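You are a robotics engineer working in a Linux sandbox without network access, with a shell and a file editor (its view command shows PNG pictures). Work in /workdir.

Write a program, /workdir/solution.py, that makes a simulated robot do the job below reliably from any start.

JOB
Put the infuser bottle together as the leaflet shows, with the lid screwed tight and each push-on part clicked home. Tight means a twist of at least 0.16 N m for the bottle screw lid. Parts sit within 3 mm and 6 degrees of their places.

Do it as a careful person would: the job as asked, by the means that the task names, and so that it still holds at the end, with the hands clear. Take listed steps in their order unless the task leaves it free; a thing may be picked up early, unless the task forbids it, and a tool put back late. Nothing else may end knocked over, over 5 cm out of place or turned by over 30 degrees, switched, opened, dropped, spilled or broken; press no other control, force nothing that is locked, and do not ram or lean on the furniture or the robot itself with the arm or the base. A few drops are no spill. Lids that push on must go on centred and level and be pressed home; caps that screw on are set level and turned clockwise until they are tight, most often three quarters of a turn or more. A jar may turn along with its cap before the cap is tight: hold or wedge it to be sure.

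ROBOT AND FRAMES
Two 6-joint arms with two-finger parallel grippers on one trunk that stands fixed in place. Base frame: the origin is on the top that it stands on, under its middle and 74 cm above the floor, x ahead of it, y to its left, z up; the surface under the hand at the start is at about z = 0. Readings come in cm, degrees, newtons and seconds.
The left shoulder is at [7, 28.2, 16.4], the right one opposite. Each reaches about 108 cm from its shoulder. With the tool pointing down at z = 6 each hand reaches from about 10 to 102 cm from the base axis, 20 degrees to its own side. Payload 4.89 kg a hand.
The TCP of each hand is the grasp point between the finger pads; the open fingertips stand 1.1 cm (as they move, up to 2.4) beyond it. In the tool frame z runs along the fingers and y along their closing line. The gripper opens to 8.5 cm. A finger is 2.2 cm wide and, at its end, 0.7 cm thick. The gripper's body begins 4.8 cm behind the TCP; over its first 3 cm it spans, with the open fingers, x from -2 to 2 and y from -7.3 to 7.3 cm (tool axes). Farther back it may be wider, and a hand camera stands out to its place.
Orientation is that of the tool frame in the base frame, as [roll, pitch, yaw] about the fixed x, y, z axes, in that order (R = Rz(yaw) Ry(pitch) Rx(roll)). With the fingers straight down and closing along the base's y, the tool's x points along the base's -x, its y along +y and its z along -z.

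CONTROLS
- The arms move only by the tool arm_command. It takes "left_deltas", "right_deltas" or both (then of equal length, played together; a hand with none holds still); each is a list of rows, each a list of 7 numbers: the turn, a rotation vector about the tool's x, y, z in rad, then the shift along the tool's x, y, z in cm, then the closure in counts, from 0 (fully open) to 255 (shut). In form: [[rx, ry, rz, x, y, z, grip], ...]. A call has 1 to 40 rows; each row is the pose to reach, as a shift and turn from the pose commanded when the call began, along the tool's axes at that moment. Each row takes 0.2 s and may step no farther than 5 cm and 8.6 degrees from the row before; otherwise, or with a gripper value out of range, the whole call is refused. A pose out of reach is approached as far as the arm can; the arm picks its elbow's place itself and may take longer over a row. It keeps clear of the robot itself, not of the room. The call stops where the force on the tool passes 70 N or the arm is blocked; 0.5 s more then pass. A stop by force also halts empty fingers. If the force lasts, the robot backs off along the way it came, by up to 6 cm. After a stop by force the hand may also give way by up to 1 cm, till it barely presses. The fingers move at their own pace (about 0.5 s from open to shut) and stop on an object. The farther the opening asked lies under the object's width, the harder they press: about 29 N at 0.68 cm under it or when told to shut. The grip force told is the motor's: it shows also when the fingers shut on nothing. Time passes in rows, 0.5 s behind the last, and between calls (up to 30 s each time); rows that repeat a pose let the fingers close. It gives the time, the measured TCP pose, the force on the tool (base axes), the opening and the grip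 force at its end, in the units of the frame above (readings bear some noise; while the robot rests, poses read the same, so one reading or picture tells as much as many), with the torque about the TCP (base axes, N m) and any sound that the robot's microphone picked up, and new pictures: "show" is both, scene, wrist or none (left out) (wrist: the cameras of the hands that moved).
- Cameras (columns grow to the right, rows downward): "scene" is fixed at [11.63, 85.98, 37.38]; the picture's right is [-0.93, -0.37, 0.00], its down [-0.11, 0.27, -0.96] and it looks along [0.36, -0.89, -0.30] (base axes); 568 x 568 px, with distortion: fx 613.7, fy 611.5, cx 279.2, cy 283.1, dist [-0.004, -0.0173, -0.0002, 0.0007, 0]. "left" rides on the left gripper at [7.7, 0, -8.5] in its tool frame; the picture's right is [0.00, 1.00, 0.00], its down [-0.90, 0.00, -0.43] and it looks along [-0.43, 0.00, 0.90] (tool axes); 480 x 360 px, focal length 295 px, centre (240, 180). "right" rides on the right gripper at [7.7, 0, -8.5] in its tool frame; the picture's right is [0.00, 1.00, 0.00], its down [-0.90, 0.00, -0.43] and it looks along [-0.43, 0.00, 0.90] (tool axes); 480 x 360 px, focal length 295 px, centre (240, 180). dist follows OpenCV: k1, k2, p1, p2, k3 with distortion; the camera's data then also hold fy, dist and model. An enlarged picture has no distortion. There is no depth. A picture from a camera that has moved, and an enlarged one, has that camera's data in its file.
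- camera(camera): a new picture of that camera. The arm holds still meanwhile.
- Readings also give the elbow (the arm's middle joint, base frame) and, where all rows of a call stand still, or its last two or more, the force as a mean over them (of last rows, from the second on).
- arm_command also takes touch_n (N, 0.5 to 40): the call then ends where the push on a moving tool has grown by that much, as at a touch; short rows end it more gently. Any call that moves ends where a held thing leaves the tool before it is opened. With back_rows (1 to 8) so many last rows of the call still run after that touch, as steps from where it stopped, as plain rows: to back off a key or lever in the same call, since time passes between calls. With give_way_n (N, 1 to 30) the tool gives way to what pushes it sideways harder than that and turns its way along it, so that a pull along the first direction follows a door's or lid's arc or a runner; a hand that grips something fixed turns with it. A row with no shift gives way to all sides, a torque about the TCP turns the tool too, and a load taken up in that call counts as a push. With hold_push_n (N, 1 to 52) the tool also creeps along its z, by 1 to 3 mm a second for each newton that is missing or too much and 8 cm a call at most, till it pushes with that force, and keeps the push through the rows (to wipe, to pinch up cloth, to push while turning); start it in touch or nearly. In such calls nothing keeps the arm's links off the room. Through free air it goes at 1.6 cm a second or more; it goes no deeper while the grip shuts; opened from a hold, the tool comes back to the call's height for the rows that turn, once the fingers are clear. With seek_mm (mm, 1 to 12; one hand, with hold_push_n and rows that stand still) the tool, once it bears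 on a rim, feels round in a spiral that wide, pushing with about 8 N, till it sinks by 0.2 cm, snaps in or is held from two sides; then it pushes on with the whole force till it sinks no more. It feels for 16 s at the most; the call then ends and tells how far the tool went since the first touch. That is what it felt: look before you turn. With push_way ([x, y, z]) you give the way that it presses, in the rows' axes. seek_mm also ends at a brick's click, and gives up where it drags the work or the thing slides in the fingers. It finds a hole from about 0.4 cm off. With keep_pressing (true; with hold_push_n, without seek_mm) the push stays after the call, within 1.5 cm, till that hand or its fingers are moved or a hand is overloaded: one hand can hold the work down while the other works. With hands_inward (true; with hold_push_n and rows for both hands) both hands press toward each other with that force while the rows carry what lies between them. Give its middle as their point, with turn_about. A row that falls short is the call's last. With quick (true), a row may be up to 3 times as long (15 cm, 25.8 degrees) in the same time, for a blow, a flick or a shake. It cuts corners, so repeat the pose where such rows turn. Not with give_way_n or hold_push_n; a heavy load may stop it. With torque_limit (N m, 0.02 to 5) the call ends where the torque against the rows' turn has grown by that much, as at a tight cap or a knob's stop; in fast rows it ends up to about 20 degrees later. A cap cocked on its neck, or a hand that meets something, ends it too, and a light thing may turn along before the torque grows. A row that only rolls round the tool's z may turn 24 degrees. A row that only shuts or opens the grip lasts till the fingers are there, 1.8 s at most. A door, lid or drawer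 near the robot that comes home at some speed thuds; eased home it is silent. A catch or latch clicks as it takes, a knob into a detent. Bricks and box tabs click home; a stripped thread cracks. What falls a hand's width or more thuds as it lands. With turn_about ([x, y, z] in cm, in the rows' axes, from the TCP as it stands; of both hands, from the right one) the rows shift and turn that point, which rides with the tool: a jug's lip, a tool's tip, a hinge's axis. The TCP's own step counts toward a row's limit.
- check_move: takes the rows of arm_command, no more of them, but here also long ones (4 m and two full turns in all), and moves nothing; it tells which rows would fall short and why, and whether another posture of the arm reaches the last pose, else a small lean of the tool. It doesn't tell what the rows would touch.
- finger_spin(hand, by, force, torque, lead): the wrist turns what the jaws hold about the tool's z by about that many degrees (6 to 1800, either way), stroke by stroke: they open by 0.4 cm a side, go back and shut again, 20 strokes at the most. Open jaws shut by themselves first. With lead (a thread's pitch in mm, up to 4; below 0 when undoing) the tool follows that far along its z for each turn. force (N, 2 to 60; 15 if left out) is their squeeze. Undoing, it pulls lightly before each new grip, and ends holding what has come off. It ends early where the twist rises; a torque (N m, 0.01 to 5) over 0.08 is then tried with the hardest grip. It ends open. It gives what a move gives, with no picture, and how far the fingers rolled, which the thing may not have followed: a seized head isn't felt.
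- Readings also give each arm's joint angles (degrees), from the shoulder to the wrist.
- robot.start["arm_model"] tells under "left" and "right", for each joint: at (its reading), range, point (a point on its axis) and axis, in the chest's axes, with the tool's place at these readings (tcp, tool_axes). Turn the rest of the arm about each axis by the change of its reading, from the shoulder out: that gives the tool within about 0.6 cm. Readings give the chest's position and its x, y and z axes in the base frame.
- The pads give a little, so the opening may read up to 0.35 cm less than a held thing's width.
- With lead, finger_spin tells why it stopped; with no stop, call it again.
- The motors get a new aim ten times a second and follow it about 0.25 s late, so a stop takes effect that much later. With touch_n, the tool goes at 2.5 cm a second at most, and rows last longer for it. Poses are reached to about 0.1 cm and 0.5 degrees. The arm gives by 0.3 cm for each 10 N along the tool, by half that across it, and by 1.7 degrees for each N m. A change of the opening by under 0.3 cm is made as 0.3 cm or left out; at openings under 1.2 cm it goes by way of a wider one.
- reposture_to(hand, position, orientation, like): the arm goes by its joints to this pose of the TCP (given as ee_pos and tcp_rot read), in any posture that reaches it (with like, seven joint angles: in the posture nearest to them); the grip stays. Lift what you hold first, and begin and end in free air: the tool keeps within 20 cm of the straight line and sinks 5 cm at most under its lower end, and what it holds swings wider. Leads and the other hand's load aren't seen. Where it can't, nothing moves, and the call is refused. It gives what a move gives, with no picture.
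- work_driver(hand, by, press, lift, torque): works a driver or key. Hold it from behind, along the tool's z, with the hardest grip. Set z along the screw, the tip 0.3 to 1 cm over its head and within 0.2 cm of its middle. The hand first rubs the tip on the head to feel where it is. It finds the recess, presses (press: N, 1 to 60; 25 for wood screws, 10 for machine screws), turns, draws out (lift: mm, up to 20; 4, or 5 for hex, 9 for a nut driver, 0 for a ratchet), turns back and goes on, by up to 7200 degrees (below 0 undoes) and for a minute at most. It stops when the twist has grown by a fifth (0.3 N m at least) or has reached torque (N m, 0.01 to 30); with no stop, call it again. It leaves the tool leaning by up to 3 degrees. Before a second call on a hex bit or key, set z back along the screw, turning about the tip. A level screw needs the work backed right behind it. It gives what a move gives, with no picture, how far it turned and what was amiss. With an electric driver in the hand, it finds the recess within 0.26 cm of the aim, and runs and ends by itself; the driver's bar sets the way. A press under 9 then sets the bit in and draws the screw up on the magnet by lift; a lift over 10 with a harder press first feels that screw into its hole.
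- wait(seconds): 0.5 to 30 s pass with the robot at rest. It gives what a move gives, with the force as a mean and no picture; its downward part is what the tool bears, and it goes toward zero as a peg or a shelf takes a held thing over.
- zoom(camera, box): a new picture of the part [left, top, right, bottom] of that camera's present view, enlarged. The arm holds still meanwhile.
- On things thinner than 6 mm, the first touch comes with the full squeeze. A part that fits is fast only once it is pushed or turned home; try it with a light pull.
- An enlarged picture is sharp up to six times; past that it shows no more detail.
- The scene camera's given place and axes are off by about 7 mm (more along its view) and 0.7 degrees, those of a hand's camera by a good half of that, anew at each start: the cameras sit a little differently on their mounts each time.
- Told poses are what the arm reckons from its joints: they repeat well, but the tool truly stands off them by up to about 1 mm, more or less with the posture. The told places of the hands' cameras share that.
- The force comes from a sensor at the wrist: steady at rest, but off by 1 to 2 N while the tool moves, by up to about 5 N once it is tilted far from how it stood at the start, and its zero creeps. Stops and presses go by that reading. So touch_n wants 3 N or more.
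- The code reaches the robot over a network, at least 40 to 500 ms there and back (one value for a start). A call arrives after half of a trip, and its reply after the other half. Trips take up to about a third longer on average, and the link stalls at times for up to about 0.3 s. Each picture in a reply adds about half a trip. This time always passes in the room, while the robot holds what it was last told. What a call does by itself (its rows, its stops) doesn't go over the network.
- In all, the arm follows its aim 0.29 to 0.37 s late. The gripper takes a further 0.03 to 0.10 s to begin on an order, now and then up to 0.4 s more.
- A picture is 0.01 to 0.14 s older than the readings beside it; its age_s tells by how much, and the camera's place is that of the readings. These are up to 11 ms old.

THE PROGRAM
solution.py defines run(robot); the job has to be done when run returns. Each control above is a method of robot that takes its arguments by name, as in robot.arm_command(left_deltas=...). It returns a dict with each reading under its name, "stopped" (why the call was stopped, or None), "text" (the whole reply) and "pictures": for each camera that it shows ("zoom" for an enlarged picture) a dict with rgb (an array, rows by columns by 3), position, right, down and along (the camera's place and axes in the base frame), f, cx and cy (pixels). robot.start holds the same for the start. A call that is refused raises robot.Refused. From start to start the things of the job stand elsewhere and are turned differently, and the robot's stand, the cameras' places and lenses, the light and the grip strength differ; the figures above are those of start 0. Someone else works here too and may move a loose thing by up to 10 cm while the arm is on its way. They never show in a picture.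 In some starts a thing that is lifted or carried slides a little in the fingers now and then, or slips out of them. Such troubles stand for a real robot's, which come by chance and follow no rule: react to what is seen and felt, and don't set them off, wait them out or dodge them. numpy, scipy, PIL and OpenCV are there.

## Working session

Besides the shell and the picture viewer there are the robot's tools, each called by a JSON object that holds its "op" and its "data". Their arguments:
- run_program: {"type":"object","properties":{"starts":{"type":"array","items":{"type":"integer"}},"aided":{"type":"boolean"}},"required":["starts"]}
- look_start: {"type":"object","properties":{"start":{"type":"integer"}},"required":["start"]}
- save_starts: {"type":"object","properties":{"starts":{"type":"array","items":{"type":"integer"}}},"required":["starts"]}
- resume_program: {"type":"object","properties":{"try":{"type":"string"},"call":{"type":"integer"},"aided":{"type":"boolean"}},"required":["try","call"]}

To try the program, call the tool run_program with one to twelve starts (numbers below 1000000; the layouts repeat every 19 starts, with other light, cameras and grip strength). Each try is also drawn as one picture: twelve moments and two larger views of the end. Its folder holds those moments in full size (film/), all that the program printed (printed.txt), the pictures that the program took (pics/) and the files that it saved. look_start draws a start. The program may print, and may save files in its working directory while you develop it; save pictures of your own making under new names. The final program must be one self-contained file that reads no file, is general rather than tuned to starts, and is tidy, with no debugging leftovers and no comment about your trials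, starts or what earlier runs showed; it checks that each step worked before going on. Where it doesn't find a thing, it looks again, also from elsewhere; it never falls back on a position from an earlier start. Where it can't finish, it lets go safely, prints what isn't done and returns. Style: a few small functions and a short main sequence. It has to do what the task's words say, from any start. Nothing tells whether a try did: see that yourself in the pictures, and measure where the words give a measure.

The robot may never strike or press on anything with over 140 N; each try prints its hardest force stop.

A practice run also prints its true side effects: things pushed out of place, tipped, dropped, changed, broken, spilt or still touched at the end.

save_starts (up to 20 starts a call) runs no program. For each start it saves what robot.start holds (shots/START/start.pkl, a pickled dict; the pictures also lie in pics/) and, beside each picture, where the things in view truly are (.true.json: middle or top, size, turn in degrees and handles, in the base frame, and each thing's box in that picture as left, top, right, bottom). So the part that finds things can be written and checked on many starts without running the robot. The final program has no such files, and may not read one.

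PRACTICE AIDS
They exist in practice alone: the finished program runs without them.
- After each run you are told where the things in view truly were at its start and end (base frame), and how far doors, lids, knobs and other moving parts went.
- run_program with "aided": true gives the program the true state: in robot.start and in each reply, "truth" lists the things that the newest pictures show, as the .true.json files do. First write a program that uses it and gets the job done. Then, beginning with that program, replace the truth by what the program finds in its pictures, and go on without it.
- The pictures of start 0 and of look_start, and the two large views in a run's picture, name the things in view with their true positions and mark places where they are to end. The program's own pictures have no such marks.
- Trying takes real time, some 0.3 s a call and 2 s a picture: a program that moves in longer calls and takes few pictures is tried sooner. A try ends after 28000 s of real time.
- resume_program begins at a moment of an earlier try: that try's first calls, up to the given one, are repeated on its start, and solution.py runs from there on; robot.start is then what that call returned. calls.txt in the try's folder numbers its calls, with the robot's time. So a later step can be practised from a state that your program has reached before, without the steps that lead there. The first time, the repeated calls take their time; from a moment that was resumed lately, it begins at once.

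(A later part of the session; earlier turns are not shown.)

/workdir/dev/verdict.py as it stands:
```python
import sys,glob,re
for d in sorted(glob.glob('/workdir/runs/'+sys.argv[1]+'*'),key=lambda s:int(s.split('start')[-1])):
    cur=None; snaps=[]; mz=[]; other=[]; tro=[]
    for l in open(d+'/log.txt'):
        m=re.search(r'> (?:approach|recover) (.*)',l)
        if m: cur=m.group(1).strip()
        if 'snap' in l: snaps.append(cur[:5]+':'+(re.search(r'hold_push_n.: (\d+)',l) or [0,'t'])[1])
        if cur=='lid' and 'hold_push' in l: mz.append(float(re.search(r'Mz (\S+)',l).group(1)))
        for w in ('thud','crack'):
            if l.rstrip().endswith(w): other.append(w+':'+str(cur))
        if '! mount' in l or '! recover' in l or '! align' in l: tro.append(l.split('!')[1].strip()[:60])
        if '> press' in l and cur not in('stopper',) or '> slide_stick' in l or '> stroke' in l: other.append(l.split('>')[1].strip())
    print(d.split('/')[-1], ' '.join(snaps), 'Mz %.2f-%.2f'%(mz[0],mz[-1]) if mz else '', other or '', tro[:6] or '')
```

{"op": "run_program", "data": {"starts": [120,121,122,123,124,125,126,127,128,129,130,131]}}

```text
start 120: the program ran to its end; ended at 1088 s after 715 calls; force stops 0; side effects: none; picture: runs/056_start120/film.png
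truly, at the start (base frame, cm): grip sleeve middle [43.0, 6.3, 3.4], turned -159.0 degrees; carry loop middle [24.0, 32.2, 2.0], turned -90.0 degrees; infuser basket middle [42.0, 33.0, 5.8], turned 7.0 degrees; ice stick middle [43.9, 18.6, 4.8], turned -143.0 degrees; seal ring middle [24.0, -8.0, 2.0], turned -90.0 degrees; bottle body middle [38.2, 22.0, 3.5], turned -166.0 degrees; ice stick stopper middle [35.3, -36.3, 0.9], turned -155.0 degrees; strainer middle [32.5, -8.0, 2.6], turned -90.0 degrees; bottle screw lid middle [34.2, -15.2, 3.3], turned -108.0 degrees; drinking spout middle [15.6, 6.7, 1.4], turned 151.0 degrees; spout cap middle [42.7, -14.8, 2.1], turned 166.0 degrees; purple stock tumbler middle [63.0, -42.5, 4.5], turned 90.0 degrees; bottle leaflet middle [58.8, 0.1, 13.3], turned -90.0 degrees; red stock tumbler middle [62.5, -51.0, 4.5], turned 90.0 degrees; yellow stock tumbler middle [63.5, 50.5, 4.5], turned 90.0 degrees
truly, at the end (base frame, cm): grip sleeve middle [28.6, 4.0, 5.8], turned 179.0 degrees; carry loop middle [28.6, 2.5, 14.4], turned -90.0 degrees; infuser basket middle [28.5, 4.0, 12.7], turned -37.0 degrees; bottle body middle [28.6, 4.0, 8.8], turned 179.0 degrees; bottle screw lid middle [28.6, 4.0, 17.2], turned 82.0 degrees; drinking spout middle [28.6, 4.0, 20.3], turned 169.0 degrees; spout cap middle [28.6, 4.0, 21.0], turned -164.0 degrees; blue stock tumbler middle [53.5, 57.5, 4.5], turned 90.0 degrees; purple stock tumbler middle [63.0, -42.5, 4.5], turned 90.0 degrees; red stock tumbler middle [62.5, -51.0, 4.5], turned 90.0 degrees; yellow stock tumbler middle [63.5, 50.5, 4.5], turned 90.0 degrees; green stock tumbler middle [62.0, 59.0, 4.5], turned 90.0 degrees
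the bottle is assembled

start 121: the program ran to its end; ended at 1124 s after 689 calls; force stops 0; side effects: none; picture: runs/056_start121/film.png
truly, at the start (base frame, cm): grip sleeve middle [25.3, -20.6, 3.4], turned 101.0 degrees; carry loop middle [19.0, 27.2, 2.0], turned -90.0 degrees; infuser basket middle [30.0, 33.2, 5.8], turned -46.0 degrees; ice stick middle [25.2, 20.1, 4.8], turned 103.0 degrees; seal ring middle [19.0, -13.0, 2.0], turned -90.0 degrees; bottle body middle [38.3, 4.9, 3.5], turned 92.0 degrees; strainer middle [27.5, -13.0, 2.6], turned -90.0 degrees; bottle screw lid middle [34.7, -11.2, 3.3], turned 167.0 degrees; drinking spout middle [13.0, -8.4, 2.3], turned 173.0 degrees; spout cap middle [34.0, -23.1, 2.1], turned -131.0 degrees; bottle leaflet middle [54.8, -1.0, 13.3], turned -90.0 degrees; red stock tumbler middle [57.5, -56.0, 4.5], turned 90.0 degrees; purple stock tumbler middle [58.0, -47.5, 4.5], turned 90.0 degrees; bottle work board middle [27.5, -1.0, 1.1], turned -90.0 degrees; bottle boot middle [23.5, -1.0, 2.1], turned -90.0 degrees
truly, at the end (base frame, cm): grip sleeve middle [23.6, -0.8, 5.8], turned 123.0 degrees; carry loop middle [23.6, -2.4, 14.4], turned -91.0 degrees; bottle body middle [23.6, -0.8, 8.8], turned -164.0 degrees; bottle screw lid middle [23.6, -0.8, 17.2], turned -9.0 degrees; drinking spout middle [23.6, -0.8, 20.3], turned 161.0 degrees; spout cap middle [23.6, -0.8, 21.0], turned -72.0 degrees; blue stock tumbler middle [48.5, 52.5, 4.5], turned 90.0 degrees; yellow stock tumbler middle [58.5, 45.5, 4.5], turned 90.0 degrees; purple stock tumbler middle [58.0, -47.5, 4.5], turned 90.0 degrees; green stock tumbler middle [57.0, 54.0, 4.5], turned 90.0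 degrees; red stock tumbler middle [57.5, -56.0, 4.5], turned 90.0 degrees
the bottle is assembled

start 122: the program ran to its end; ended at 1236 s after 830 calls; force stops 0; side effects: none; picture: runs/056_start122/film.png
truly, at the start (base frame, cm): grip sleeve middle [41.9, -5.5, 3.4], turned 39.0 degrees; carry loop middle [24.0, 22.2, 2.0], turned -90.0 degrees; infuser basket middle [34.9, 29.1, 5.8], turned 109.0 degrees; ice stick middle [36.0, 5.8, 4.8], turned -132.0 degrees; seal ring middle [24.0, -18.0, 2.0], turned -90.0 degrees; bottle body middle [45.4, 14.3, 3.5], turned -90.0 degrees; ice stick stopper middle [41.7, -30.5, 1.9], turned -173.0 degrees; strainer middle [32.5, -18.0, 2.6], turned -90.0 degrees; bottle screw lid middle [40.8, -21.8, 3.3], turned 20.0 degrees; drinking spout middle [14.3, -23.5, 1.4], turned -87.0 degrees; spout cap middle [33.9, -25.8, 2.1], turned -18.0 degrees; bottle leaflet middle [59.8, -6.0, 13.3], turned -90.0 degrees; purple stock tumbler middle [63.0, -52.5, 4.5], turned 90.0 degrees; red stock tumbler middle [62.5, -61.0, 4.5], turned 90.0 degrees; bottle work board middle [32.5, -6.0, 1.1], turned -90.0 degrees; bottle boot middle [28.5, -6.0, 2.1], turned -90.0 degrees
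truly, at the end (base frame, cm): grip sleeve middle [28.8, -6.0, 5.8], turned 52.0 degrees; carry loop middle [28.9, -7.5, 14.4], turned -90.0 degrees; infuser basket middle [28.9, -6.0, 12.7], turned 65.0 degrees; ice stick middle [28.8, -5.8, 12.1], turned -151.0 degrees; bottle body middle [28.9, -6.0, 8.8], turned -23.0 degrees; bottle screw lid middle [28.9, -6.0, 17.2], turned -136.0 degrees; drinking spout middle [28.9, -6.0, 20.3], turned -27.0 degrees; spout cap middle [28.9, -6.0, 21.0], turned 12.0 degrees; purple stock tumbler middle [63.0, -52.5, 4.5], turned 90.0 degrees; red stock tumbler middle [62.5, -61.0, 4.5], turned 90.0 degrees; bottle leaflet middle [59.8, -6.0, 13.3], turned -90.0 degrees
the fingers missed the body
the seal ring slipped out of the fingers
the bottle is assembled

start 123: the program ran to its end; ended at 1144 s after 773 calls; force stops 0; side effects: none; picture: runs/056_start123/film.png
truly, at the start (base frame, cm): grip sleeve middle [29.2, 24.5, 3.4], turned 59.0 degrees; carry loop middle [19.0, 32.2, 2.0], turned -90.0 degrees; infuser basket middle [24.3, 41.7, 5.8], turned -27.0 degrees; ice stick middle [36.4, -17.0, 4.8], turned 23.0 degrees; seal ring middle [19.0, -8.0, 2.0], turned -90.0 degrees; bottle body middle [40.4, 0.1, 3.5], turned 150.0 degrees; ice stick stopper middle [34.6, -22.6, 1.9], turned 161.0 degrees; strainer middle [27.5, -8.0, 2.6], turned -90.0 degrees; bottle screw lid middle [39.1, 11.5, 3.3], turned 93.0 degrees; drinking spout middle [17.5, 3.1, 2.3], turned 109.0 degrees; spout cap middle [23.6, -13.2, 2.1], turned 101.0 degrees; bottle leaflet middle [54.8, 4.0, 13.3], turned -90.0 degrees; yellow stock tumbler middle [58.5, 50.5, 4.5], turned 90.0 degrees; blue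 stock tumbler middle [48.5, 57.5, 4.5], turned 90.0 degrees; green stock tumbler middle [57.0, 59.0, 4.5], turned 90.0 degrees; purple stock tumbler middle [58.0, -42.5, 4.5], turned 90.0 degrees
truly, at the end (base frame, cm): grip sleeve middle [23.6, 4.3, 5.8], turned 11.0 degrees; carry loop middle [23.7, 2.7, 14.4], turned -88.0 degrees; infuser basket middle [23.6, 4.2, 12.7], turned -116.0 degrees; bottle body middle [23.6, 4.2, 8.8], turned 67.0 degrees; bottle screw lid middle [23.6, 4.2, 17.2], turned -43.0 degrees; drinking spout middle [23.6, 4.2, 20.3], turned 125.0 degrees; spout cap middle [23.6, 4.2, 21.0], turned 116.0 degrees; purple stock tumbler middle [58.0, -42.5, 4.5], turned 90.0 degrees; red stock tumbler middle [57.5, -51.0, 4.5], turned 90.0 degrees; blue stock tumbler middle [48.5, 57.5, 4.5], turned 90.0 degrees; yellow stock tumbler middle [58.5, 50.5, 4.5], turned 90.0 degrees; green stock tumbler middle [57.0, 59.0, 4.5], turned 90.0 degrees
the bottle is assembled

start 124: the program ran to its end; ended at 1138 s after 751 calls; force stops 0; side effects: none; picture: runs/056_start124/film.png
truly, at the start (base frame, cm): grip sleeve middle [32.0, 10.9, 3.4], turned -156.0 degrees; carry loop middle [24.0, 22.2, 2.0], turned -90.0 degrees; infuser basket middle [31.8, 26.9, 5.8], turned -99.0 degrees; ice stick middle [44.7, -0.6, 4.8], turned 112.0 degrees; seal ring middle [24.0, -18.0, 2.0], turned -90.0 degrees; bottle body middle [41.0, 15.0, 8.4], turned -90.0 degrees; ice stick stopper middle [38.6, -33.2, 1.9], turned -101.0 degrees; strainer middle [32.5, -18.0, 2.6], turned -90.0 degrees; bottle screw lid middle [38.4, -1.1, 3.3], turned 70.0 degrees; drinking spout middle [18.8, -21.6, 2.3], turned 60.0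 degrees; spout cap middle [31.5, -26.7, 2.1], turned 47.0 degrees; bottle leaflet middle [59.8, -6.0, 13.3], turned -90.0 degrees; purple stock tumbler middle [63.0, -52.5, 4.5], turned 90.0 degrees; red stock tumbler middle [62.5, -61.0, 4.5], turned 90.0 degrees; yellow stock tumbler middle [63.5, 40.5, 4.5], turned 90.0 degrees; bottle work board middle [32.5, -6.0, 1.1], turned -90.0 degrees
truly, at the end (base frame, cm): grip sleeve middle [28.5, -5.9, 5.8], turned -177.0 degrees; carry loop middle [28.4, -7.3, 14.4], turned -91.0 degrees; infuser basket middle [28.5, -5.9, 12.7], turned -144.0 degrees; ice stick middle [28.5, -5.9, 12.1], turned 117.0 degrees; bottle body middle [28.5, -5.8, 8.8], turned -123.0 degrees; bottle screw lid middle [28.5, -5.8, 17.2], turned -145.0 degrees; drinking spout middle [28.5, -5.8, 20.3], turned 97.0 degrees; spout cap middle [28.5, -5.8, 21.0], turned 77.0 degrees; blue stock tumbler middle [53.5, 47.5, 4.5], turned 90.0 degrees; green stock tumbler middle [62.0, 49.0, 4.5], turned 90.0 degrees; yellow stock tumbler middle [63.5, 40.5, 4.5], turned 90.0 degrees; purple stock tumbler middle [63.0, -52.5, 4.5], turned 90.0 degrees; red stock tumbler middle [62.5, -61.0, 4.5], turned 90.0 degrees; bottle leaflet middle [59.8, -6.0, 13.3], turned -90.0 degrees
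the carry loop slipped out of the fingers
the bottle is assembled

start 125: the program ran to its end; ended at 987 s after 654 calls; force stops 0; side effects: none; picture: runs/056_start125/film.png
truly, at the start (base frame, cm): grip sleeve middle [48.7, -4.1, 3.4], turned -178.0 degrees; carry loop middle [29.0, 32.2, 2.0], turned -90.0 degrees; infuser basket middle [45.5, 34.5, 5.8], turned 38.0 degrees; ice stick middle [52.1, -11.3, 4.8], turned 20.0 degrees; seal ring middle [29.0, -8.0, 2.0], turned -90.0 degrees; bottle body middle [32.5, 12.8, 3.5], turned 141.0 degrees; ice stick stopper middle [49.4, -20.9, 1.9], turned -174.0 degrees; strainer middle [37.5, -8.0, 2.6], turned -90.0 degrees; bottle screw lid middle [50.0, 6.2, 3.3], turned 62.0 degrees; drinking spout middle [26.9, -13.3, 2.3], turned -46.0 degrees; spout cap middle [35.5, -14.8, 2.1], turned 105.0 degrees; bottle leaflet middle [64.8, 4.0, 13.3], turned -90.0 degrees; purple stock tumbler middle [68.0, -42.5, 4.5], turned 90.0 degrees; bottle work board middle [37.5, 4.0, 1.1], turned -90.0 degrees; bottle boot middle [33.5, 4.0, 2.1], turned -90.0 degrees; red stock tumbler middle [67.5, -51.0, 4.5], turned 90.0 degrees
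truly, at the end (base frame, cm): grip sleeve middle [33.6, 4.1, 5.8], turned -163.0 degrees; carry loop middle [33.6, 2.5, 14.4], turned -90.0 degrees; infuser basket middle [33.5, 4.0, 12.7], turned -6.0 degrees; ice stick middle [33.6, 3.9, 12.1], turned 53.0 degrees; bottle body middle [33.6, 4.1, 8.8], turned -151.0 degrees; bottle screw lid middle [33.6, 4.1, 17.2], turned -140.0 degrees; drinking spout middle [33.6, 4.1, 20.3], turned -30.0 degrees; spout cap middle [33.6, 4.1, 21.0], turned 121.0 degrees; purple stock tumbler middle [68.0, -42.5, 4.5], turned 90.0 degrees; red stock tumbler middle [67.5, -51.0, 4.5], turned 90.0 degrees; yellow stock tumbler middle [68.5, 50.5, 4.5], turned 90.0 degrees; green stock tumbler middle [67.0, 59.0, 4.5], turned 90.0 degrees
the bottle is assembled

start 126: the program ran to its end; ended at 1169 s after 826 calls; force stops 0; side effects: none; picture: runs/056_start126/film.png
truly, at the start (base frame, cm): grip sleeve middle [35.7, -22.2, 3.4], turned -47.0 degrees; carry loop middle [19.0, 17.2, 2.0], turned -90.0 degrees; infuser basket middle [29.6, 15.3, 5.8], turned -157.0 degrees; ice stick middle [32.7, -4.5, 4.8], turned 176.0 degrees; seal ring middle [19.0, -23.0, 2.0], turned -90.0 degrees; bottle body middle [38.3, 10.2, 3.5], turned 69.0 degrees; strainer middle [27.5, -23.0, 2.6], turned -90.0 degrees; bottle screw lid middle [29.0, -31.9, 3.3], turned 152.0 degrees; spout cap middle [33.4, -12.6, 2.1], turned -16.0 degrees; bottle leaflet middle [54.8, -12.7, 13.3], turned -90.0 degrees; red stock tumbler middle [57.5, -66.0, 4.5], turned 90.0 degrees; purple stock tumbler middle [58.0, -57.5, 4.5], turned 90.0 degrees; bottle work board middle [27.5, -11.0, 1.1], turned -90.0 degrees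; bottle boot middle [23.5, -11.0, 2.1], turned -90.0 degrees
truly, at the end (base frame, cm): grip sleeve middle [23.8, -10.8, 5.8], turned -21.0 degrees; carry loop middle [23.9, -12.3, 14.4], turned -90.0 degrees; infuser basket middle [23.8, -10.9, 12.7], turned 174.0 degrees; bottle body middle [23.8, -10.9, 8.8], turned -3.0 degrees; bottle screw lid middle [23.8, -10.9, 17.2], turned -35.0 degrees; drinking spout middle [23.8, -10.9, 20.3], turned 46.0 degrees; spout cap middle [23.8, -10.9, 21.0], turned -1.0 degrees; blue stock tumbler middle [48.5, 42.5, 4.5], turned 90.0 degrees; green stock tumbler middle [57.0, 44.0, 4.5], turned 90.0 degrees; yellow stock tumbler middle [58.5, 35.5, 4.5], turned 90.0 degrees; purple stock tumbler middle [58.0, -57.5, 4.5], turned 90.0 degrees; red stock tumbler middle [57.5, -66.0, 4.5], turned 90.0 degrees; bottle leaflet middle [54.8, -12.7, 13.3], turned -90.0 degrees
the bottle is assembled

start 127: the program ran to its end; ended at 1350 s after 783 calls; force stops 0; side effects: none; picture: runs/056_start127/film.png
truly, at the start (base frame, cm): grip sleeve middle [27.8, 2.5, 3.4], turned 88.0 degrees; infuser basket middle [40.0, 29.3, 5.8], turned -73.0 degrees; ice stick middle [37.2, -13.7, 4.8], turned -24.0 degrees; seal ring middle [24.0, -18.0, 2.0], turned -90.0 degrees; bottle body middle [43.6, -12.6, 3.5], turned 124.0 degrees; ice stick stopper middle [43.2, -30.5, 1.9], turned 124.0 degrees; strainer middle [32.5, -18.0, 2.6], turned -90.0 degrees; bottle screw lid middle [43.7, -22.9, 3.3], turned -32.0 degrees; drinking spout middle [15.7, -31.5, 1.4], turned -82.0 degrees; spout cap middle [37.4, -21.8, 2.1], turned -90.0 degrees; purple stock tumbler middle [63.0, -52.5, 4.5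], turned 90.0 degrees; red stock tumbler middle [62.5, -61.0, 4.5], turned 90.0 degrees; bottle leaflet middle [59.8, -6.0, 13.3], turned -90.0 degrees; bottle work board middle [32.5, -6.0, 1.1], turned -90.0 degrees
truly, at the end (base frame, cm): grip sleeve middle [28.9, -6.0, 5.8], turned 99.0 degrees; carry loop middle [28.9, -7.5, 14.4], turned -92.0 degrees; infuser basket middle [29.0, -5.9, 12.7], turned -119.0 degrees; ice stick middle [28.9, -5.7, 12.1], turned -6.0 degrees; bottle body middle [28.9, -6.0, 8.8], turned 149.0 degrees; bottle screw lid middle [28.9, -6.0, 17.2], turned 157.0 degrees; drinking spout middle [28.9, -6.0, 20.3], turned -39.0 degrees; spout cap middle [28.9, -6.0, 21.0], turned -59.0 degrees; blue stock tumbler middle [53.5, 47.5, 4.5], turned 90.0 degrees; green stock tumbler middle [62.0, 49.0, 4.5], turned 90.0 degrees; yellow stock tumbler middle [63.5, 40.5, 4.5], turned 90.0 degrees; purple stock tumbler middle [63.0, -52.5, 4.5], turned 90.0 degrees; red stock tumbler middle [62.5, -61.0, 4.5], turned 90.0 degrees; bottle leaflet middle [59.8, -6.0, 13.3], turned -90.0 degrees
the right arm was held up: it fell short
the bottle is assembled

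start 128: the program ran to its end; ended at 1076 s after 676 calls; force stops 0; side effects: none; picture: runs/056_start128/film.png
truly, at the start (base frame, cm): grip sleeve middle [47.8, 2.9, 3.4], turned -131.0 degrees; carry loop middle [29.0, 27.2, 2.0], turned -90.0 degrees; infuser basket middle [39.3, 34.0, 5.8], turned 85.0 degrees; ice stick middle [47.7, 18.3, 4.8], turned -56.0 degrees; seal ring middle [29.0, -13.0, 2.0], turned -90.0 degrees; bottle body middle [32.0, 17.9, 3.5], turned 166.0 degrees; ice stick stopper middle [40.0, -32.9, 1.9], turned 96.0 degrees; strainer middle [37.5, -13.0, 2.6], turned -90.0 degrees; bottle screw lid middle [47.2, -19.1, 3.3], turned 26.0 degrees; drinking spout middle [30.5, -31.3, 2.3], turned -8.0 degrees; spout cap middle [34.3, -19.1, 2.1], turned -157.0 degrees; bottle leaflet middle [64.8, -1.0, 13.3], turned -90.0 degrees; purple stock tumbler middle [68.0, -47.5, 4.5], turned 90.0 degrees; red stock tumbler middle [67.5, -56.0, 4.5], turned 90.0 degrees; bottle work board middle [37.5, -1.0, 1.1], turned -90.0 degrees; bottle boot middle [33.5, -1.0, 2.1], turned -90.0 degrees
truly, at the end (base frame, cm): grip sleeve middle [33.8, -1.0, 5.8], turned -149.0 degrees; carry loop middle [33.9, -2.6, 14.4], turned -90.0 degrees; infuser basket middle [33.9, -1.1, 12.7], turned 39.0 degrees; ice stick middle [33.9, -1.1, 12.1], turned -86.0 degrees; bottle body middle [33.8, -1.1, 8.8], turned -149.0 degrees; bottle screw lid middle [33.8, -1.1, 17.2], turned -128.0 degrees; drinking spout middle [33.8, -1.1, 20.3], turned 37.0 degrees; spout cap middle [33.8, -1.1, 21.0], turned -160.0 degrees; purple stock tumbler middle [68.0, -47.5, 4.5], turned 90.0 degrees; yellow stock tumbler middle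 [68.5, 45.5, 4.5], turned 90.0 degrees; red stock tumbler middle [67.5, -56.0, 4.5], turned 90.0 degrees
the bottle is assembled

start 129: the program ran to its end; ended at 1180 s after 757 calls; force stops 0; side effects: none; picture: runs/056_start129/film.png
truly, at the start (base frame, cm): grip sleeve middle [49.9, -12.1, 3.4], turned 166.0 degrees; carry loop middle [29.0, 17.2, 2.0], turned -90.0 degrees; infuser basket middle [40.9, 23.8, 5.8], turned 168.0 degrees; ice stick middle [31.4, 3.7, 4.8], turned 30.0 degrees; seal ring middle [29.0, -23.0, 2.0], turned -90.0 degrees; bottle body middle [42.6, 11.2, 3.5], turned 174.0 degrees; ice stick stopper middle [33.7, -47.5, 1.9], turned -30.0 degrees; strainer middle [37.5, -23.0, 2.6], turned -90.0 degrees; bottle screw lid middle [44.5, -21.1, 3.3], turned 87.0 degrees; drinking spout middle [25.0, -8.1, 2.3], turned 140.0 degrees; spout cap middle [39.9, -11.7, 2.1], turned -110.0 degrees; bottle boot middle [33.5, -11.0, 2.1], turned -90.0 degrees; bottle work board middle [37.5, -11.0, 1.1], turned -90.0 degrees; purple stock tumbler middle [68.0, -57.5, 4.5], turned 90.0 degrees; bottle leaflet middle [65.2, -9.9, 13.3], turned -89.0 degrees; red stock tumbler middle [67.5, -66.0, 4.5], turned 90.0 degrees
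truly, at the end (base frame, cm): grip sleeve middle [33.6, -10.9, 5.8], turned -178.0 degrees; carry loop middle [33.5, -12.4, 14.4], turned -91.0 degrees; infuser basket middle [33.6, -10.8, 12.7], turned 123.0 degrees; ice stick middle [33.7, -10.8, 12.1], turned 14.0 degrees; seal ring middle [33.6, -10.8, 16.9], turned -74.0 degrees; bottle body middle [33.6, -10.9, 8.8], turned 145.0 degrees; strainer middle [33.6, -10.8, 17.9], turned -75.0 degrees; bottle screw lid middle [33.6, -10.9, 17.2], turned -110.0 degrees; drinking spout middle [33.6, -10.9, 20.3], turned -24.0 degrees; spout cap middle [33.6, -10.9, 21.0], turned 144.0 degrees; blue stock tumbler middle [58.5, 42.5, 4.5], turned 90.0 degrees; green stock tumbler middle [67.0, 44.0, 4.5], turned 90.0 degrees; yellow stock tumbler middle [68.5, 35.5, 4.5], turned 90.0 degrees; purple stock tumbler middle [68.0, -57.5, 4.5], turned 90.0 degrees; red stock tumbler middle [67.5, -66.0, 4.5], turned 90.0 degrees; bottle boot middle [33.6, -10.9, 2.1], turned -89.0 degrees
the bottle is assembled

start 130: the program ran to its end; ended at 1079 s after 705 calls; force stops 0; side effects: none; picture: runs/056_start130/film.png
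truly, at the start (base frame, cm): grip sleeve middle [32.0, 6.5, 3.4], turned -166.0 degrees; carry loop middle [29.0, 17.2, 2.0], turned -90.0 degrees; infuser basket middle [32.5, 25.6, 5.8], turned 162.0 degrees; ice stick middle [47.0, -21.8, 4.8], turned 49.0 degrees; seal ring middle [29.0, -23.0, 2.0], turned -90.0 degrees; bottle body middle [46.0, 10.0, 8.4], turned -90.0 degrees; ice stick stopper middle [40.6, -48.5, 1.9], turned -151.0 degrees; strainer middle [37.5, -23.0, 2.6], turned -90.0 degrees; bottle screw lid middle [44.4, -32.8, 3.3], turned -72.0 degrees; drinking spout middle [19.6, -22.5, 1.4], turned 73.0 degrees; spout cap middle [47.5, -4.9, 2.1], turned -50.0 degrees; bottle leaflet middle [64.8, -12.6, 13.3], turned -90.0 degrees; yellow stock tumbler middle [68.5, 35.5, 4.5], turned 90.0 degrees; purple stock tumbler middle [68.0, -57.5, 4.5], turned 90.0 degrees; bottle work board middle [37.5, -11.0, 1.1], turned -90.0 degrees; red stock tumbler middle [67.5, -66.0, 4.5], turned 90.0 degrees
truly, at the end (base frame, cm): grip sleeve middle [33.6, -10.9, 5.8], turned 177.0 degrees; carry loop middle [33.6, -12.4, 14.4], turned -89.0 degrees; infuser basket middle [33.7, -10.9, 12.7], turned 117.0 degrees; ice stick middle [33.6, -10.8, 12.1], turned 70.0 degrees; bottle body middle [33.6, -10.9, 8.8], turned -120.0 degrees; bottle screw lid middle [33.6, -10.9, 17.2], turned 128.0 degrees; drinking spout middle [33.6, -10.9, 20.3], turned -174.0 degrees; spout cap middle [33.6, -10.9, 21.0], turned -50.0 degrees; blue stock tumbler middle [58.5, 42.5, 4.5], turned 90.0 degrees; green stock tumbler middle [67.0, 44.0, 4.5], turned 90.0 degrees; yellow stock tumbler middle [68.5, 35.5, 4.5], turned 90.0 degrees; purple stock tumbler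 middle [68.0, -57.5, 4.5], turned 90.0 degrees; bottle leaflet middle [64.8, -12.6, 13.3], turned -90.0 degrees; red stock tumbler middle [67.5, -66.0, 4.5], turned 90.0 degrees; bottle boot middle [33.6, -10.9, 2.1], turned -90.0 degrees; bottle work board middle [37.5, -11.0, 1.1], turned -90.0 degrees
the bottle is assembled

start 131: the program ran to its end; ended at 1022 s after 661 calls; force stops 0; side effects: none; picture: runs/056_start131/film.png
truly, at the start (base frame, cm): grip sleeve middle [42.7, -3.0, 3.4], turned 97.0 degrees; carry loop middle [29.0, 17.2, 2.0], turned -90.0 degrees; infuser basket middle [51.8, 18.4, 5.8], turned -142.0 degrees; ice stick middle [50.9, -32.2, 4.8], turned 160.0 degrees; seal ring middle [29.0, -23.0, 2.0], turned -90.0 degrees; bottle body middle [44.9, -13.6, 3.5], turned -50.0 degrees; ice stick stopper middle [36.7, -34.1, 1.9], turned -81.0 degrees; strainer middle [37.5, -23.0, 2.6], turned -90.0 degrees; bottle screw lid middle [44.4, 6.7, 3.3], turned -133.0 degrees; drinking spout middle [27.1, 0.7, 2.3], turned 44.0 degrees; spout cap middle [31.2, -27.9, 2.1], turned -9.0 degrees; bottle leaflet middle [64.8, -9.7, 13.3], turned -91.0 degrees; purple stock tumbler middle [68.0, -57.5, 4.5], turned 90.0 degrees; yellow stock tumbler middle [68.5, 35.5, 4.5], turned 90.0 degrees; red stock tumbler middle [67.5, -66.0, 4.5], turned 90.0 degrees; blue stock tumbler middle [58.5, 42.5, 4.5], turned 90.0 degrees
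truly, at the end (base frame, cm): grip sleeve middle [33.6, -11.0, 5.8], turned 89.0 degrees; carry loop middle [33.6, -12.5, 14.4], turned -90.0 degrees; infuser basket middle [33.7, -11.1, 12.7], turned -172.0 degrees; ice stick middle [33.8, -11.0, 12.1], turned -164.0 degrees; bottle body middle [33.7, -11.0, 8.8], turned 178.0 degrees; bottle screw lid middle [33.7, -11.0, 17.2], turned 7.0 degrees; drinking spout middle [33.7, -11.0, 20.3], turned 51.0 degrees; spout cap middle [33.7, -11.0, 21.0], turned 21.0 degrees; blue stock tumbler middle [58.5, 42.5, 4.5], turned 90.0 degrees; green stock tumbler middle [67.0, 44.0, 4.5], turned 90.0 degrees; yellow stock tumbler middle [68.5, 35.5, 4.5], turned 90.0 degrees; purple stock tumbler middle [68.0, -57.5, 4.5], turned 90.0 degrees; red stock tumbler middle [67.5, -66.0, 4.5], turned 90.0 degrees; bottle boot middle [33.7, -11.0, 2.1], turned -89.0 degrees; bottle work board middle [37.5, -11.0, 1.1], turned -90.0 degrees; bottle leaflet middle [64.8, -9.7, 13.3], turned -91.0 degrees
the bottle is assembled
```

```bash
cd /workdir; python dev/verdict.py 056; for s in $(seq 120 131); do echo -n "$s: "; grep "OFFSET" runs/056_start$s/log.txt | sed 's/.*OFFSET //' | tr '\n' ';'; echo; done
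```

```text
056_start120 body:22 stopp:22 strai:22 spout:22 cap:14 Mz 0.00-0.26 ['press_round seal ring right'] 
056_start121 body:22 stopp:22 strai:22 spout:22 cap:14 Mz 0.00-0.25 ['slide_stick stopper right', 'press_round seal ring right'] 
056_start122 body:22 stopp:22 strai:22 spout:22 cap:14 Mz -0.04-0.23 ['slide_stick stopper right', 'press_round seal ring right'] ['mount the fingers missed the body', 'mount the seal ring slipped out of the fingers']
056_start123 body:22 stopp:22 strai:22 spout:22 cap:14 Mz 0.00-0.24 ['slide_stick ice stick right', 'press_round seal ring right'] 
056_start124 body:22 stopp:22 strai:22 spout:22 cap:14 Mz 0.00-0.27 ['press_round seal ring right', 'stroke_outward seal ring right', 'press_round seal ring right'] ['mount the carry loop slipped out of the fingers']
056_start125 body:22 stopp:22 strai:22 spout:14 cap:14 Mz 0.00-0.26 ['press_round seal ring right'] 
056_start126 body:22 stopp:22 strai:22 spout:22 cap:14 Mz 0.01-0.29 ['slide_stick ice stick right', 'slide_stick ice stick right', 'press_round seal ring right'] 
056_start127 body:22 stopp:22 strai:22 spout:22 cap:14 Mz 0.04-0.30 ['slide_stick ice stick right', 'slide_stick ice stick right', 'slide_stick stopper right', 'press_round seal ring right'] ['mount the right arm was held up: it fell short']
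056_start128 body:22 stopp:22 strai:22 spout:22 cap:14 Mz 0.02-0.28 ['press_round seal ring right'] 
056_start129 body:22 stopp:22 strai:22 spout:22 cap:14 Mz -0.04-0.24 ['slide_stick ice stick left', 'press_round seal ring right'] 
056_start130 body:22 stopp:22 strai:22 spout:22 cap:14 Mz 0.04-0.29 ['slide_stick ice stick right', 'slide_stick ice stick right', 'press_round seal ring right'] 
056_start131 body:22 stopp:22 strai:22 spout:22 cap:14 Mz 0.05-0.32 ['press_round seal ring right'] 
120: ice stick 0.06 [ 0.05 -0.03];stopper 0.07 [0.06 0.04];
121: ice stick 0.05 [-0.04  0.03];stopper 0.13 [-0.05  0.12];stopper 0.08 [0.04 0.07];
122: ice stick 0.02 [0.02 0.  ];stopper 0.11 [-0.02  0.11];stopper 0.05 [-0.03  0.04];
123: ice stick 0.16 [0.12 0.1 ];ice stick 0.07 [ 0.06 -0.04];stopper 0.05 [ 0.05 -0.02];
124: ice stick 0.07 [-0.04  0.06];stopper 0.06 [-0.02  0.05];
125: ice stick 0.07 [ 0.06 -0.04];stopper 0.07 [ 0.06 -0.03];
126: ice stick 0.15 [-0.    0.15];ice stick 0.14 [-0.13 -0.04];ice stick 0.06 [-0.06 -0.02];stopper 0.03 [-0.02  0.03];
127: ice stick 0.15 [0.02 0.15];ice stick 0.11 [-0.05  0.09];ice stick 0.06 [0.02 0.06];stopper 0.10 [0.05 0.09];stopper 0.05 [0.04 0.01];
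128: ice stick 0.04 [-0.04 -0.01];stopper 0.04 [-0.02  0.04];
129: ice stick 0.10 [-0.05 -0.09];ice stick 0.04 [ 0.04 -0.01];stopper 0.07 [0.07 0.03];
130: ice stick 0.09 [0.02 0.09];ice stick 0.15 [-0.01  0.14];ice stick 0.06 [-0.03  0.05];stopper 0.08 [-0.03  0.08];
131: ice stick 0.05 [0.03 0.05];stopper 0.06 [0.06 0.03];
```

```bash
cd /workdir && for s in 122 127; do echo == $s; grep -v "check:\|'grip': 8.5\|cand\|fit approach" runs/056_start$s/log.txt | awk '/OFFSET stopper/{f=1} /approach lid/{f=0} f' | cut -c1-190; done
```

```text
== 122
[451 657s]  OFFSET stopper 0.11 [-0.02  0.11]
[451 657s]  > slide_stick stopper right
[453 661s]     r {'grip': 0.0, 'gf': 33.7} p [28.6  -6.02 23.08] tip 20.66 w 0.0 F [0.5, 0.2, 0.9] Mz -0.02 j6 -20.4  
[457 670s]     r {'touch_n': 4} p [28.58 -6.05 19.7 ] tip 17.28 w 0.0 F [0.0, -0.3, 2.2] Mz -0.01 j6 -20.3 stopped in row 26 (right hand): the force on the tool change 
[458 672s]     r {'hold_push_n': 4} p [28.58 -6.05 19.69] tip 17.27 w 0.0 F [0.2, -0.1, 3.7] Mz -0.01 j6 -20.3  
[459 678s]     r {'hold_push_n': 4} p [28.63 -6.14 19.68] tip 17.26 w 0.0 F [-0.2, 0.0, 3.9] Mz -0.02 j6 -20.6  
[468 685s]  fit locate_bottle basket [91, 92] score 0.47 moved [0.01 0.01 0.03] [28.61 -6.1  12.68] tilt 0.0
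[468 685s]  fit locate_bottle basket [91, 92] score 0.47 moved [0.01 0.01 0.02] [28.61 -6.1  12.67] tilt 0.0
[468 685s]  fit locate_bottle basket [91, 92] score 0.47 moved [-0.   -0.    0.01] [28.61 -6.11 12.69] tilt 0.0
[468 685s]  fit stick_offset stopper [91, 92] score 0.47 moved [ 0.   -0.07  0.03] [28.58 -6.06 16.39] tilt 0.0
[468 685s]  fit stick_offset stopper [91, 92] score 0.49 moved [-0.01 -0.01  0.03] [28.58 -6.07 16.41] tilt 0.0
[468 685s]  OFFSET stopper 0.05 [-0.03  0.04]
[470 688s] = mount stopper [28.58 -6.07 16.41] tilt 0.0 -> True
[470 688s]  > approach strainer
[472 688s]   = plan_grasp strainer [ 32.39 -17.99   2.7 ] tilt 0.2 -> ('right', (345, 0, 0.66), 'w 0.99')
[478 695s]  > pick strainer right
[480 699s]     r {'touch_n': 4} p [ 32.48 -18.     5.22] tip 2.79 w 2.24 F [0.6, -0.4, 0.4] Mz -0.02 j6 35.2  
[484 704s]     r {'grip': 0.0, 'gf': 41.4} p [ 32.39 -18.06   5.21] tip 2.76 w 1.01 F [0.3, -0.1, 0.8] Mz -0.01 j6 35.1  
[486 707s]  > carry_over strainer right
[495 714s]   fit locate_bottle basket [95, 96, 97] score 0.45 moved [ 0.   -0.04 -0.  ] [28.61 -6.15 12.65] tilt 0.0
[495 714s]   fit locate_bottle basket [95, 96, 97] score 0.45 moved [ 0.   -0.04 -0.01] [28.61 -6.15 12.64] tilt 0.0
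[495 714s]   fit locate_bottle basket [95, 96, 97] score 0.45 moved [ 0. -0. -0.] [28.61 -6.15 12.64] tilt 0.0
[496 714s]    fit check_load strainer [98] score 0.28 moved [ 0.05 -0.05  0.14] [28.65 -6.19 20.77] tilt 0.3
[496 714s]    fit check_load strainer [98] score 0.37 moved [ 0.01 -0.05  0.04] [28.61 -6.19 20.67] tilt 1.0
[496 714s]    fit check_load strainer [98] score 0.33 moved [ 0.18 -0.04  0.02] [28.78 -6.17 20.65] tilt 2.8
[496 714s]   = check_load strainer [28.6  -6.14 20.63] tilt 0.1 -> 
[499 718s]  > lower strainer right
[501 722s]     r {'touch_n': 4} p [28.59 -6.15 20.66] tip 18.21 w 1.01 F [-0.6, -0.3, 1.7] Mz -0.02 j6 39.0 stopped in row 11 (right hand): the force on the tool change 
[502 725s]    r {'hold_push_n': 14} p [28.6  -6.16 20.62] tip 18.17 w 1.01 F [-1.1, 0.0, 12.9] Mz -0.03 j6 39.0  
[503 727s]    r {'hold_push_n': 22} p [28.67 -6.12 20.48] tip 18.03 w 1.01 F [-0.8, 0.0, 20.7] Mz -0.01 j6 39.0  snap
[504 730s]    r {'grip': 1.8, 'gf': 0.1} p [28.66 -6.13 20.52] tip 18.08 w 1.88 F [0.5, 0.0, 1.1] Mz -0.02 j6 39.0  
[507 734s] = mount strainer [28.71 -6.06 17.87] tilt 0.3 -> True
[507 734s]  > approach seal ring
[509 734s]   = plan_grasp seal ring [ 23.93 -18.     2.23] tilt 0.4 -> ('right', (0, 0, np.float64(0.235)), 'w 1.95')
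[515 740s]  > pick seal ring right
[517 743s]     r {'touch_n': 4} p [ 24.   -17.99   4.32] tip 1.87 w 1.27 F [0.2, -0.2, 1.6] Mz -0.02 j6 26.3  
[521 748s]     r {'grip': 1.97, 'gf': 0.0} p [ 23.92 -18.06   4.4 ] tip 1.96 w 1.92 F [-0.1, 0.1, 1.4] Mz -0.01 j6 26.7  
[522 750s]  > carry_over seal ring right
[531 756s]   fit locate_bottle strainer [101, 102, 103] score 0.55 moved [-0.04 -0.08  0.01] [28.67 -6.14 17.87] tilt 0.0
[531 756s]   fit locate_bottle strainer [101, 102, 103] score 0.55 moved [-0.04 -0.08  0.01] [28.67 -6.14 17.87] tilt 0.0
[531 756s]   fit locate_bottle strainer [101, 102, 103] score 0.55 moved [-0.   -0.    0.01] [28.67 -6.14 17.88] tilt 0.0
[532 756s]    fit check_load seal ring [104] score 0.05 moved [0.03 0.01 0.14] [28.73 -6.11 21.31] tilt 0.9
[532 756s]    fit check_load seal ring [104] score 0.11 moved [0.03 0.01 1.89] [28.72 -6.11 23.06] tilt 0.5
[532 756s]    fit check_load seal ring [104] score 0.12 moved [0.24 0.06 0.96] [28.94 -6.06 22.13] tilt 2.9
[532 756s]   ! check_load the seal ring slipped out of the fingers
[532 756s]  ! carry_over the seal ring slipped out of the fingers
[532 756s] ! mount the seal ring slipped out of the fingers
[532 756s] > recover seal ring
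[564 788s]  > search seal ring
[570 808s]   = identify seal ring [ 23.92 -18.05   2.05] tilt 0.1 -> True
[577 830s]   = identify seal ring [ 23.93 -18.07   1.98] tilt 0.0 -> True
[577 830s]  > approach seal ring
[579 830s]   = plan_grasp seal ring [ 23.93 -18.07   1.98] tilt 0.0 -> ('right', (15, 0, np.float64(0.235)), 'w 1.95')
[585 839s]  > pick seal ring right
[587 842s]     r {'touch_n': 4} p [ 23.91 -18.05   4.26] tip 1.81 w 1.23 F [-0.4, -0.5, 1.1] Mz -0.02 j6 11.5  
[591 847s]     r {'grip': 1.97, 'gf': 0.1} p [ 23.88 -18.04   4.36] tip 1.92 w 1.92 F [0.0, 0.1, 1.6] Mz -0.02 j6 11.5  
[592 849s]  > carry_over seal ring right
[601 856s]   fit locate_bottle strainer [119, 120, 121] score 0.51 moved [0.02 0.01 0.  ] [28.69 -6.13 17.86] tilt 0.0
[601 856s]   fit locate_bottle strainer [119, 120, 121] score 0.51 moved [0.02 0.01 0.  ] [28.69 -6.13 17.86] tilt 0.0
[601 856s]   fit locate_bottle strainer [119, 120, 121] score 0.51 moved [-0. -0.  0.] [28.69 -6.13 17.86] tilt 0.0
[602 856s]    fit check_load seal ring [122] score 0.45 moved [-0.    0.    0.04] [28.71 -6.08 21.23] tilt 1.4
[602 856s]    fit check_load seal ring [122] score 0.44 moved [-0.01 -0.    0.06] [28.71 -6.08 21.24] tilt 1.3
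[602 856s]    fit check_load seal ring [122] score 0.44 moved [0.   0.   0.04] [28.72 -6.07 21.22] tilt 1.7
[602 856s]   = check_load seal ring [28.72 -6.08 21.18] tilt 0.2 -> 
[605 860s]  > lower seal ring right
[609 868s]     r {'touch_n': 4} p [28.54 -6.1  20.17] tip 17.73 w 1.92 F [1.0, 0.2, 1.9] Mz -0.01 j6 9.4  
[613 873s]    r {'grip': 1.3, 'gf': 0.6} p [28.63 -6.07 20.21] tip 17.76 w 1.27 F [-0.2, 0.2, 2.4] Mz 0.0 j6 9.4  
[613 873s]  > press_round seal ring right
[617 879s]     r {'grip': 4.03, 'gf': 0.0} p [28.63 -6.1  22.37] tip 20.10 w 4.05 F [0.6, -0.3, 0.9] Mz -0.02 j6 9.4  
[621 888s]     r {'touch_n': 4} p [28.69 -6.09 19.26] tip 16.99 w 4.05 F [0.3, -0.3, 1.8] Mz 0.0 j6 9.3 stopped in row 24 (right hand): the force on the tool change 
[622 890s]     r {'hold_push_n': 8} p [28.73 -6.07 19.24] tip 16.97 w 4.08 F [-0.5, -0.6, 8.2] Mz 0.01 j6 9.3  
[626 895s]     r {'grip': 4.03, 'gf': 0.1} p [28.7  -6.1  22.35] tip 20.08 w 4.05 F [0.1, -0.2, 0.2] Mz -0.02 j6 9.3  
[630 906s]     r {'touch_n': 4} p [28.81 -6.16 19.27] tip 17.00 w 4.05 F [0.0, -0.4, 1.5] Mz 0.01 j6 -50.6 stopped in row 23 (right hand): the force on the tool change 
[631 908s]     r {'hold_push_n': 8} p [28.77 -6.11 19.23] tip 16.96 w 4.08 F [-0.5, -0.6, 6.6] Mz 0.01 j6 -50.6  
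[634 912s]     r {'grip': 4.03, 'gf': 0.1} p [28.76 -6.09 22.3 ] tip 20.03 w 4.05 F [-0.2, 0.3, 1.0] Mz -0.03 j6 -50.5  
[636 921s]     r {'touch_n': 4} p [28.77 -6.11 19.25] tip 16.98 w 4.05 F [-0.1, -0.4, 2.5] Mz 0.0 j6 -110.5 stopped in row 24 (right hand): the force on the tool change 
[637 923s]     r {'hold_push_n': 8} p [28.74 -6.11 19.23] tip 16.96 w 4.08 F [0.2, 0.2, 6.5] Mz 0.0 j6 -110.5  
[640 927s] = mount seal ring [28.69 -6.06 17.81] tilt 0.3 -> True
== 127
[437 725s]  OFFSET stopper 0.10 [0.05 0.09]
[437 725s]  > slide_stick stopper right
[439 730s]     r {'grip': 0.0, 'gf': 30.1} p [28.76 -6.03 23.12] tip 20.70 w 0.0 F [-0.9, 0.8, 0.5] Mz 0.03 j6 -35.6  
[441 737s]     r {'touch_n': 4} p [28.8  -5.92 19.78] tip 17.36 w 0.0 F [-0.5, 1.2, 1.6] Mz 0.03 j6 -35.5 stopped in row 26 (right hand): the force on the tool change 
[442 739s]     r {'hold_push_n': 4} p [28.82 -5.89 19.76] tip 17.34 w 0.0 F [-0.3, 1.2, 3.4] Mz 0.03 j6 -35.5  
[443 745s]     r {'hold_push_n': 4} p [28.77 -6.03 19.77] tip 17.35 w 0.0 F [-0.2, 1.2, 3.8] Mz 0.01 j6 -35.7  
[451 753s]  fit locate_bottle basket [79, 80] score 0.55 moved [ 0.01 -0.04  0.02] [28.77 -6.05 12.67] tilt 0.0
[451 753s]  fit locate_bottle basket [79, 80] score 0.56 moved [ 0.01 -0.04  0.02] [28.77 -6.05 12.67] tilt 0.0
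[451 753s]  fit locate_bottle basket [79, 80] score 0.56 moved [ 0.   -0.    0.01] [28.77 -6.05 12.68] tilt 0.0
[451 753s]  fit stick_offset stopper [79, 80] score 0.55 moved [-0.   -0.08  0.03] [28.81 -6.04 16.38] tilt 0.0
[451 753s]  fit stick_offset stopper [79, 80] score 0.56 moved [-0.   -0.    0.01] [28.81 -6.04 16.39] tilt 0.0
[451 753s]  OFFSET stopper 0.05 [0.04 0.01]
[452 755s] = mount stopper [28.81 -6.04 16.39] tilt 0.0 -> True
[452 755s]  > approach strainer
[454 755s]   = plan_grasp strainer [ 32.54 -17.92   2.59] tilt 0.3 -> ('right', (345, 0, 0.66), 'w 0.99')
[460 765s]  > pick strainer right
[464 772s]     r {'touch_n': 4} p [ 32.61 -18.     5.25] tip 2.82 w 2.23 F [-0.5, 1.2, 0.5] Mz 0.03 j6 35.4  
[468 778s]     r {'grip': 0.0, 'gf': 40.8} p [ 32.51 -17.96   5.26] tip 2.81 w 0.99 F [-0.3, 1.3, 0.8] Mz 0.01 j6 35.0  
[469 779s]  > carry_over strainer right
[478 788s]   fit locate_bottle basket [83, 84, 85] score 0.42 moved [-0.05  0.05  0.01] [28.72 -6.   12.66] tilt 0.0
[478 788s]   fit locate_bottle basket [83, 84, 85] score 0.42 moved [-0.05  0.05  0.01] [28.72 -6.   12.66] tilt 0.0
[478 788s]   fit locate_bottle basket [83, 84, 85] score 0.42 moved [-0.    0.    0.01] [28.72 -6.   12.67] tilt 0.0
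[479 788s]    fit check_load strainer [86] score 0.48 moved [0.   0.01 0.01] [28.76 -6.   20.58] tilt 0.3
[479 788s]    fit check_load strainer [86] score 0.49 moved [-0.    0.01  0.02] [28.75 -6.   20.59] tilt 0.3
[479 788s]    fit check_load strainer [86] score 0.48 moved [0.   0.02 0.02] [28.75 -6.   20.59] tilt 0.2
[479 788s]   = check_load strainer [28.75 -6.02 20.57] tilt 0.2 -> 
[482 794s]  > lower strainer right
[486 802s]     r {'touch_n': 4} p [28.73 -5.93 20.72] tip 18.27 w 0.99 F [-0.5, 1.1, 1.7] Mz 0.02 j6 39.4 stopped in row 12 (right hand): the force on the tool change 
[487 804s]    r {'hold_push_n': 14} p [28.71 -5.92 20.68] tip 18.23 w 0.99 F [-0.2, 0.6, 13.3] Mz 0.02 j6 39.4  
[488 807s]    r {'hold_push_n': 22} p [28.76 -5.92 20.57] tip 18.12 w 0.99 F [-1.0, 0.7, 20.6] Mz 0.01 j6 39.4  snap
[489 810s]    r {'grip': 1.8, 'gf': 0.0} p [28.74 -5.94 20.6 ] tip 18.16 w 1.89 F [-0.4, 1.4, 0.6] Mz -0.01 j6 39.4  
[492 814s] = mount strainer [28.82 -5.95 17.8 ] tilt 0.3 -> True
[492 814s]  > approach seal ring
[494 814s]   = plan_grasp seal ring [ 24.08 -17.91   2.11] tilt 0.6 -> ('right', (15, 0, np.float64(0.235)), 'w 1.95')
[500 822s]  > pick seal ring right
[504 829s]     r {'touch_n': 4} p [ 24.01 -17.96   4.37] tip 1.92 w 1.27 F [-0.5, 1.1, 0.8] Mz 0.01 j6 12.4  
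[506 832s]     r {'grip': 1.97, 'gf': 0.0} p [ 24.02 -17.98   4.26] tip 1.82 w 1.92 F [-0.7, 1.2, 0.6] Mz 0.01 j6 11.2  
[507 834s]  > carry_over seal ring right
[516 843s]   fit locate_bottle strainer [89, 90, 91] score 0.55 moved [-0.05 -0.    0.01] [28.76 -5.95 17.87] tilt 0.0
[516 843s]   fit locate_bottle strainer [89, 90, 91] score 0.55 moved [-0.05 -0.    0.01] [28.76 -5.95 17.87] tilt 0.0
[516 843s]   fit locate_bottle strainer [89, 90, 91] score 0.55 moved [-0. -0.  0.] [28.76 -5.95 17.87] tilt 0.0
[517 843s]    fit check_load seal ring [92] score 0.46 moved [-0.   -0.   -0.03] [28.85 -5.95 21.16] tilt 0.1
[517 843s]    fit check_load seal ring [92] score 0.47 moved [ 0.    0.   -0.03] [28.86 -5.95 21.16] tilt 0.2
[517 843s]    fit check_load seal ring [92] score 0.47 moved [ 0.    0.   -0.04] [28.86 -5.94 21.15] tilt 0.3
[517 843s]   = check_load seal ring [28.85 -5.95 21.19] tilt 0.2 -> 
[520 849s]  > lower seal ring right
[524 857s]     r {'touch_n': 4} p [28.71 -5.93 20.24] tip 17.80 w 1.95 F [-0.5, 0.8, 3.5] Mz 0.01 j6 9.3  
[526 860s]    r {'grip': 1.3, 'gf': 0.8} p [28.76 -5.93 20.26] tip 17.81 w 1.15 F [-0.9, 1.1, 4.4] Mz 0.02 j6 9.1  
[526 860s]  > press_round seal ring right
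[529 865s]     r {'grip': 4.03, 'gf': 0.1} p [28.75 -5.92 22.33] tip 20.06 w 4.03 F [-0.4, 1.3, 0.2] Mz -0.01 j6 9.1  
[533 875s]     r {'touch_n': 4} p [28.79 -5.94 19.35] tip 17.08 w 4.03 F [-0.3, 0.5, 2.0] Mz 0.0 j6 9.3 stopped in row 24 (right hand): the force on the tool change 
[534 878s]     r {'hold_push_n': 8} p [28.81 -5.9  19.3 ] tip 17.04 w 4.09 F [-0.2, 0.9, 8.1] Mz 0.0 j6 9.2  
[538 884s]     r {'grip': 4.03, 'gf': 0.0} p [28.79 -5.87 22.29] tip 20.02 w 4.03 F [-0.3, 1.2, -0.3] Mz -0.01 j6 9.3  
[542 896s]     r {'touch_n': 4} p [28.8  -5.91 19.36] tip 17.09 w 4.03 F [-0.6, 0.7, 1.9] Mz 0.02 j6 -50.5 stopped in row 23 (right hand): the force on the tool change 
[543 898s]     r {'hold_push_n': 8} p [28.81 -5.93 19.32] tip 17.06 w 4.09 F [-0.8, 0.9, 8.3] Mz 0.02 j6 -50.6  
[547 904s]     r {'grip': 4.03, 'gf': 0.1} p [28.8  -5.95 22.36] tip 20.09 w 4.03 F [-0.4, 1.0, 0.0] Mz -0.02 j6 -50.5  
[551 916s]     r {'touch_n': 4} p [28.82 -5.96 19.35] tip 17.08 w 4.03 F [-0.9, 1.3, 1.2] Mz 0.01 j6 -110.6 stopped in row 23 (right hand): the force on the tool change 
[552 918s]     r {'hold_push_n': 8} p [28.86 -5.96 19.31] tip 17.05 w 4.09 F [-0.9, 1.5, 7.5] Mz 0.02 j6 -110.5  
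[555 923s] = mount seal ring [28.75 -5.95 17.91] tilt 0.3 -> True
```

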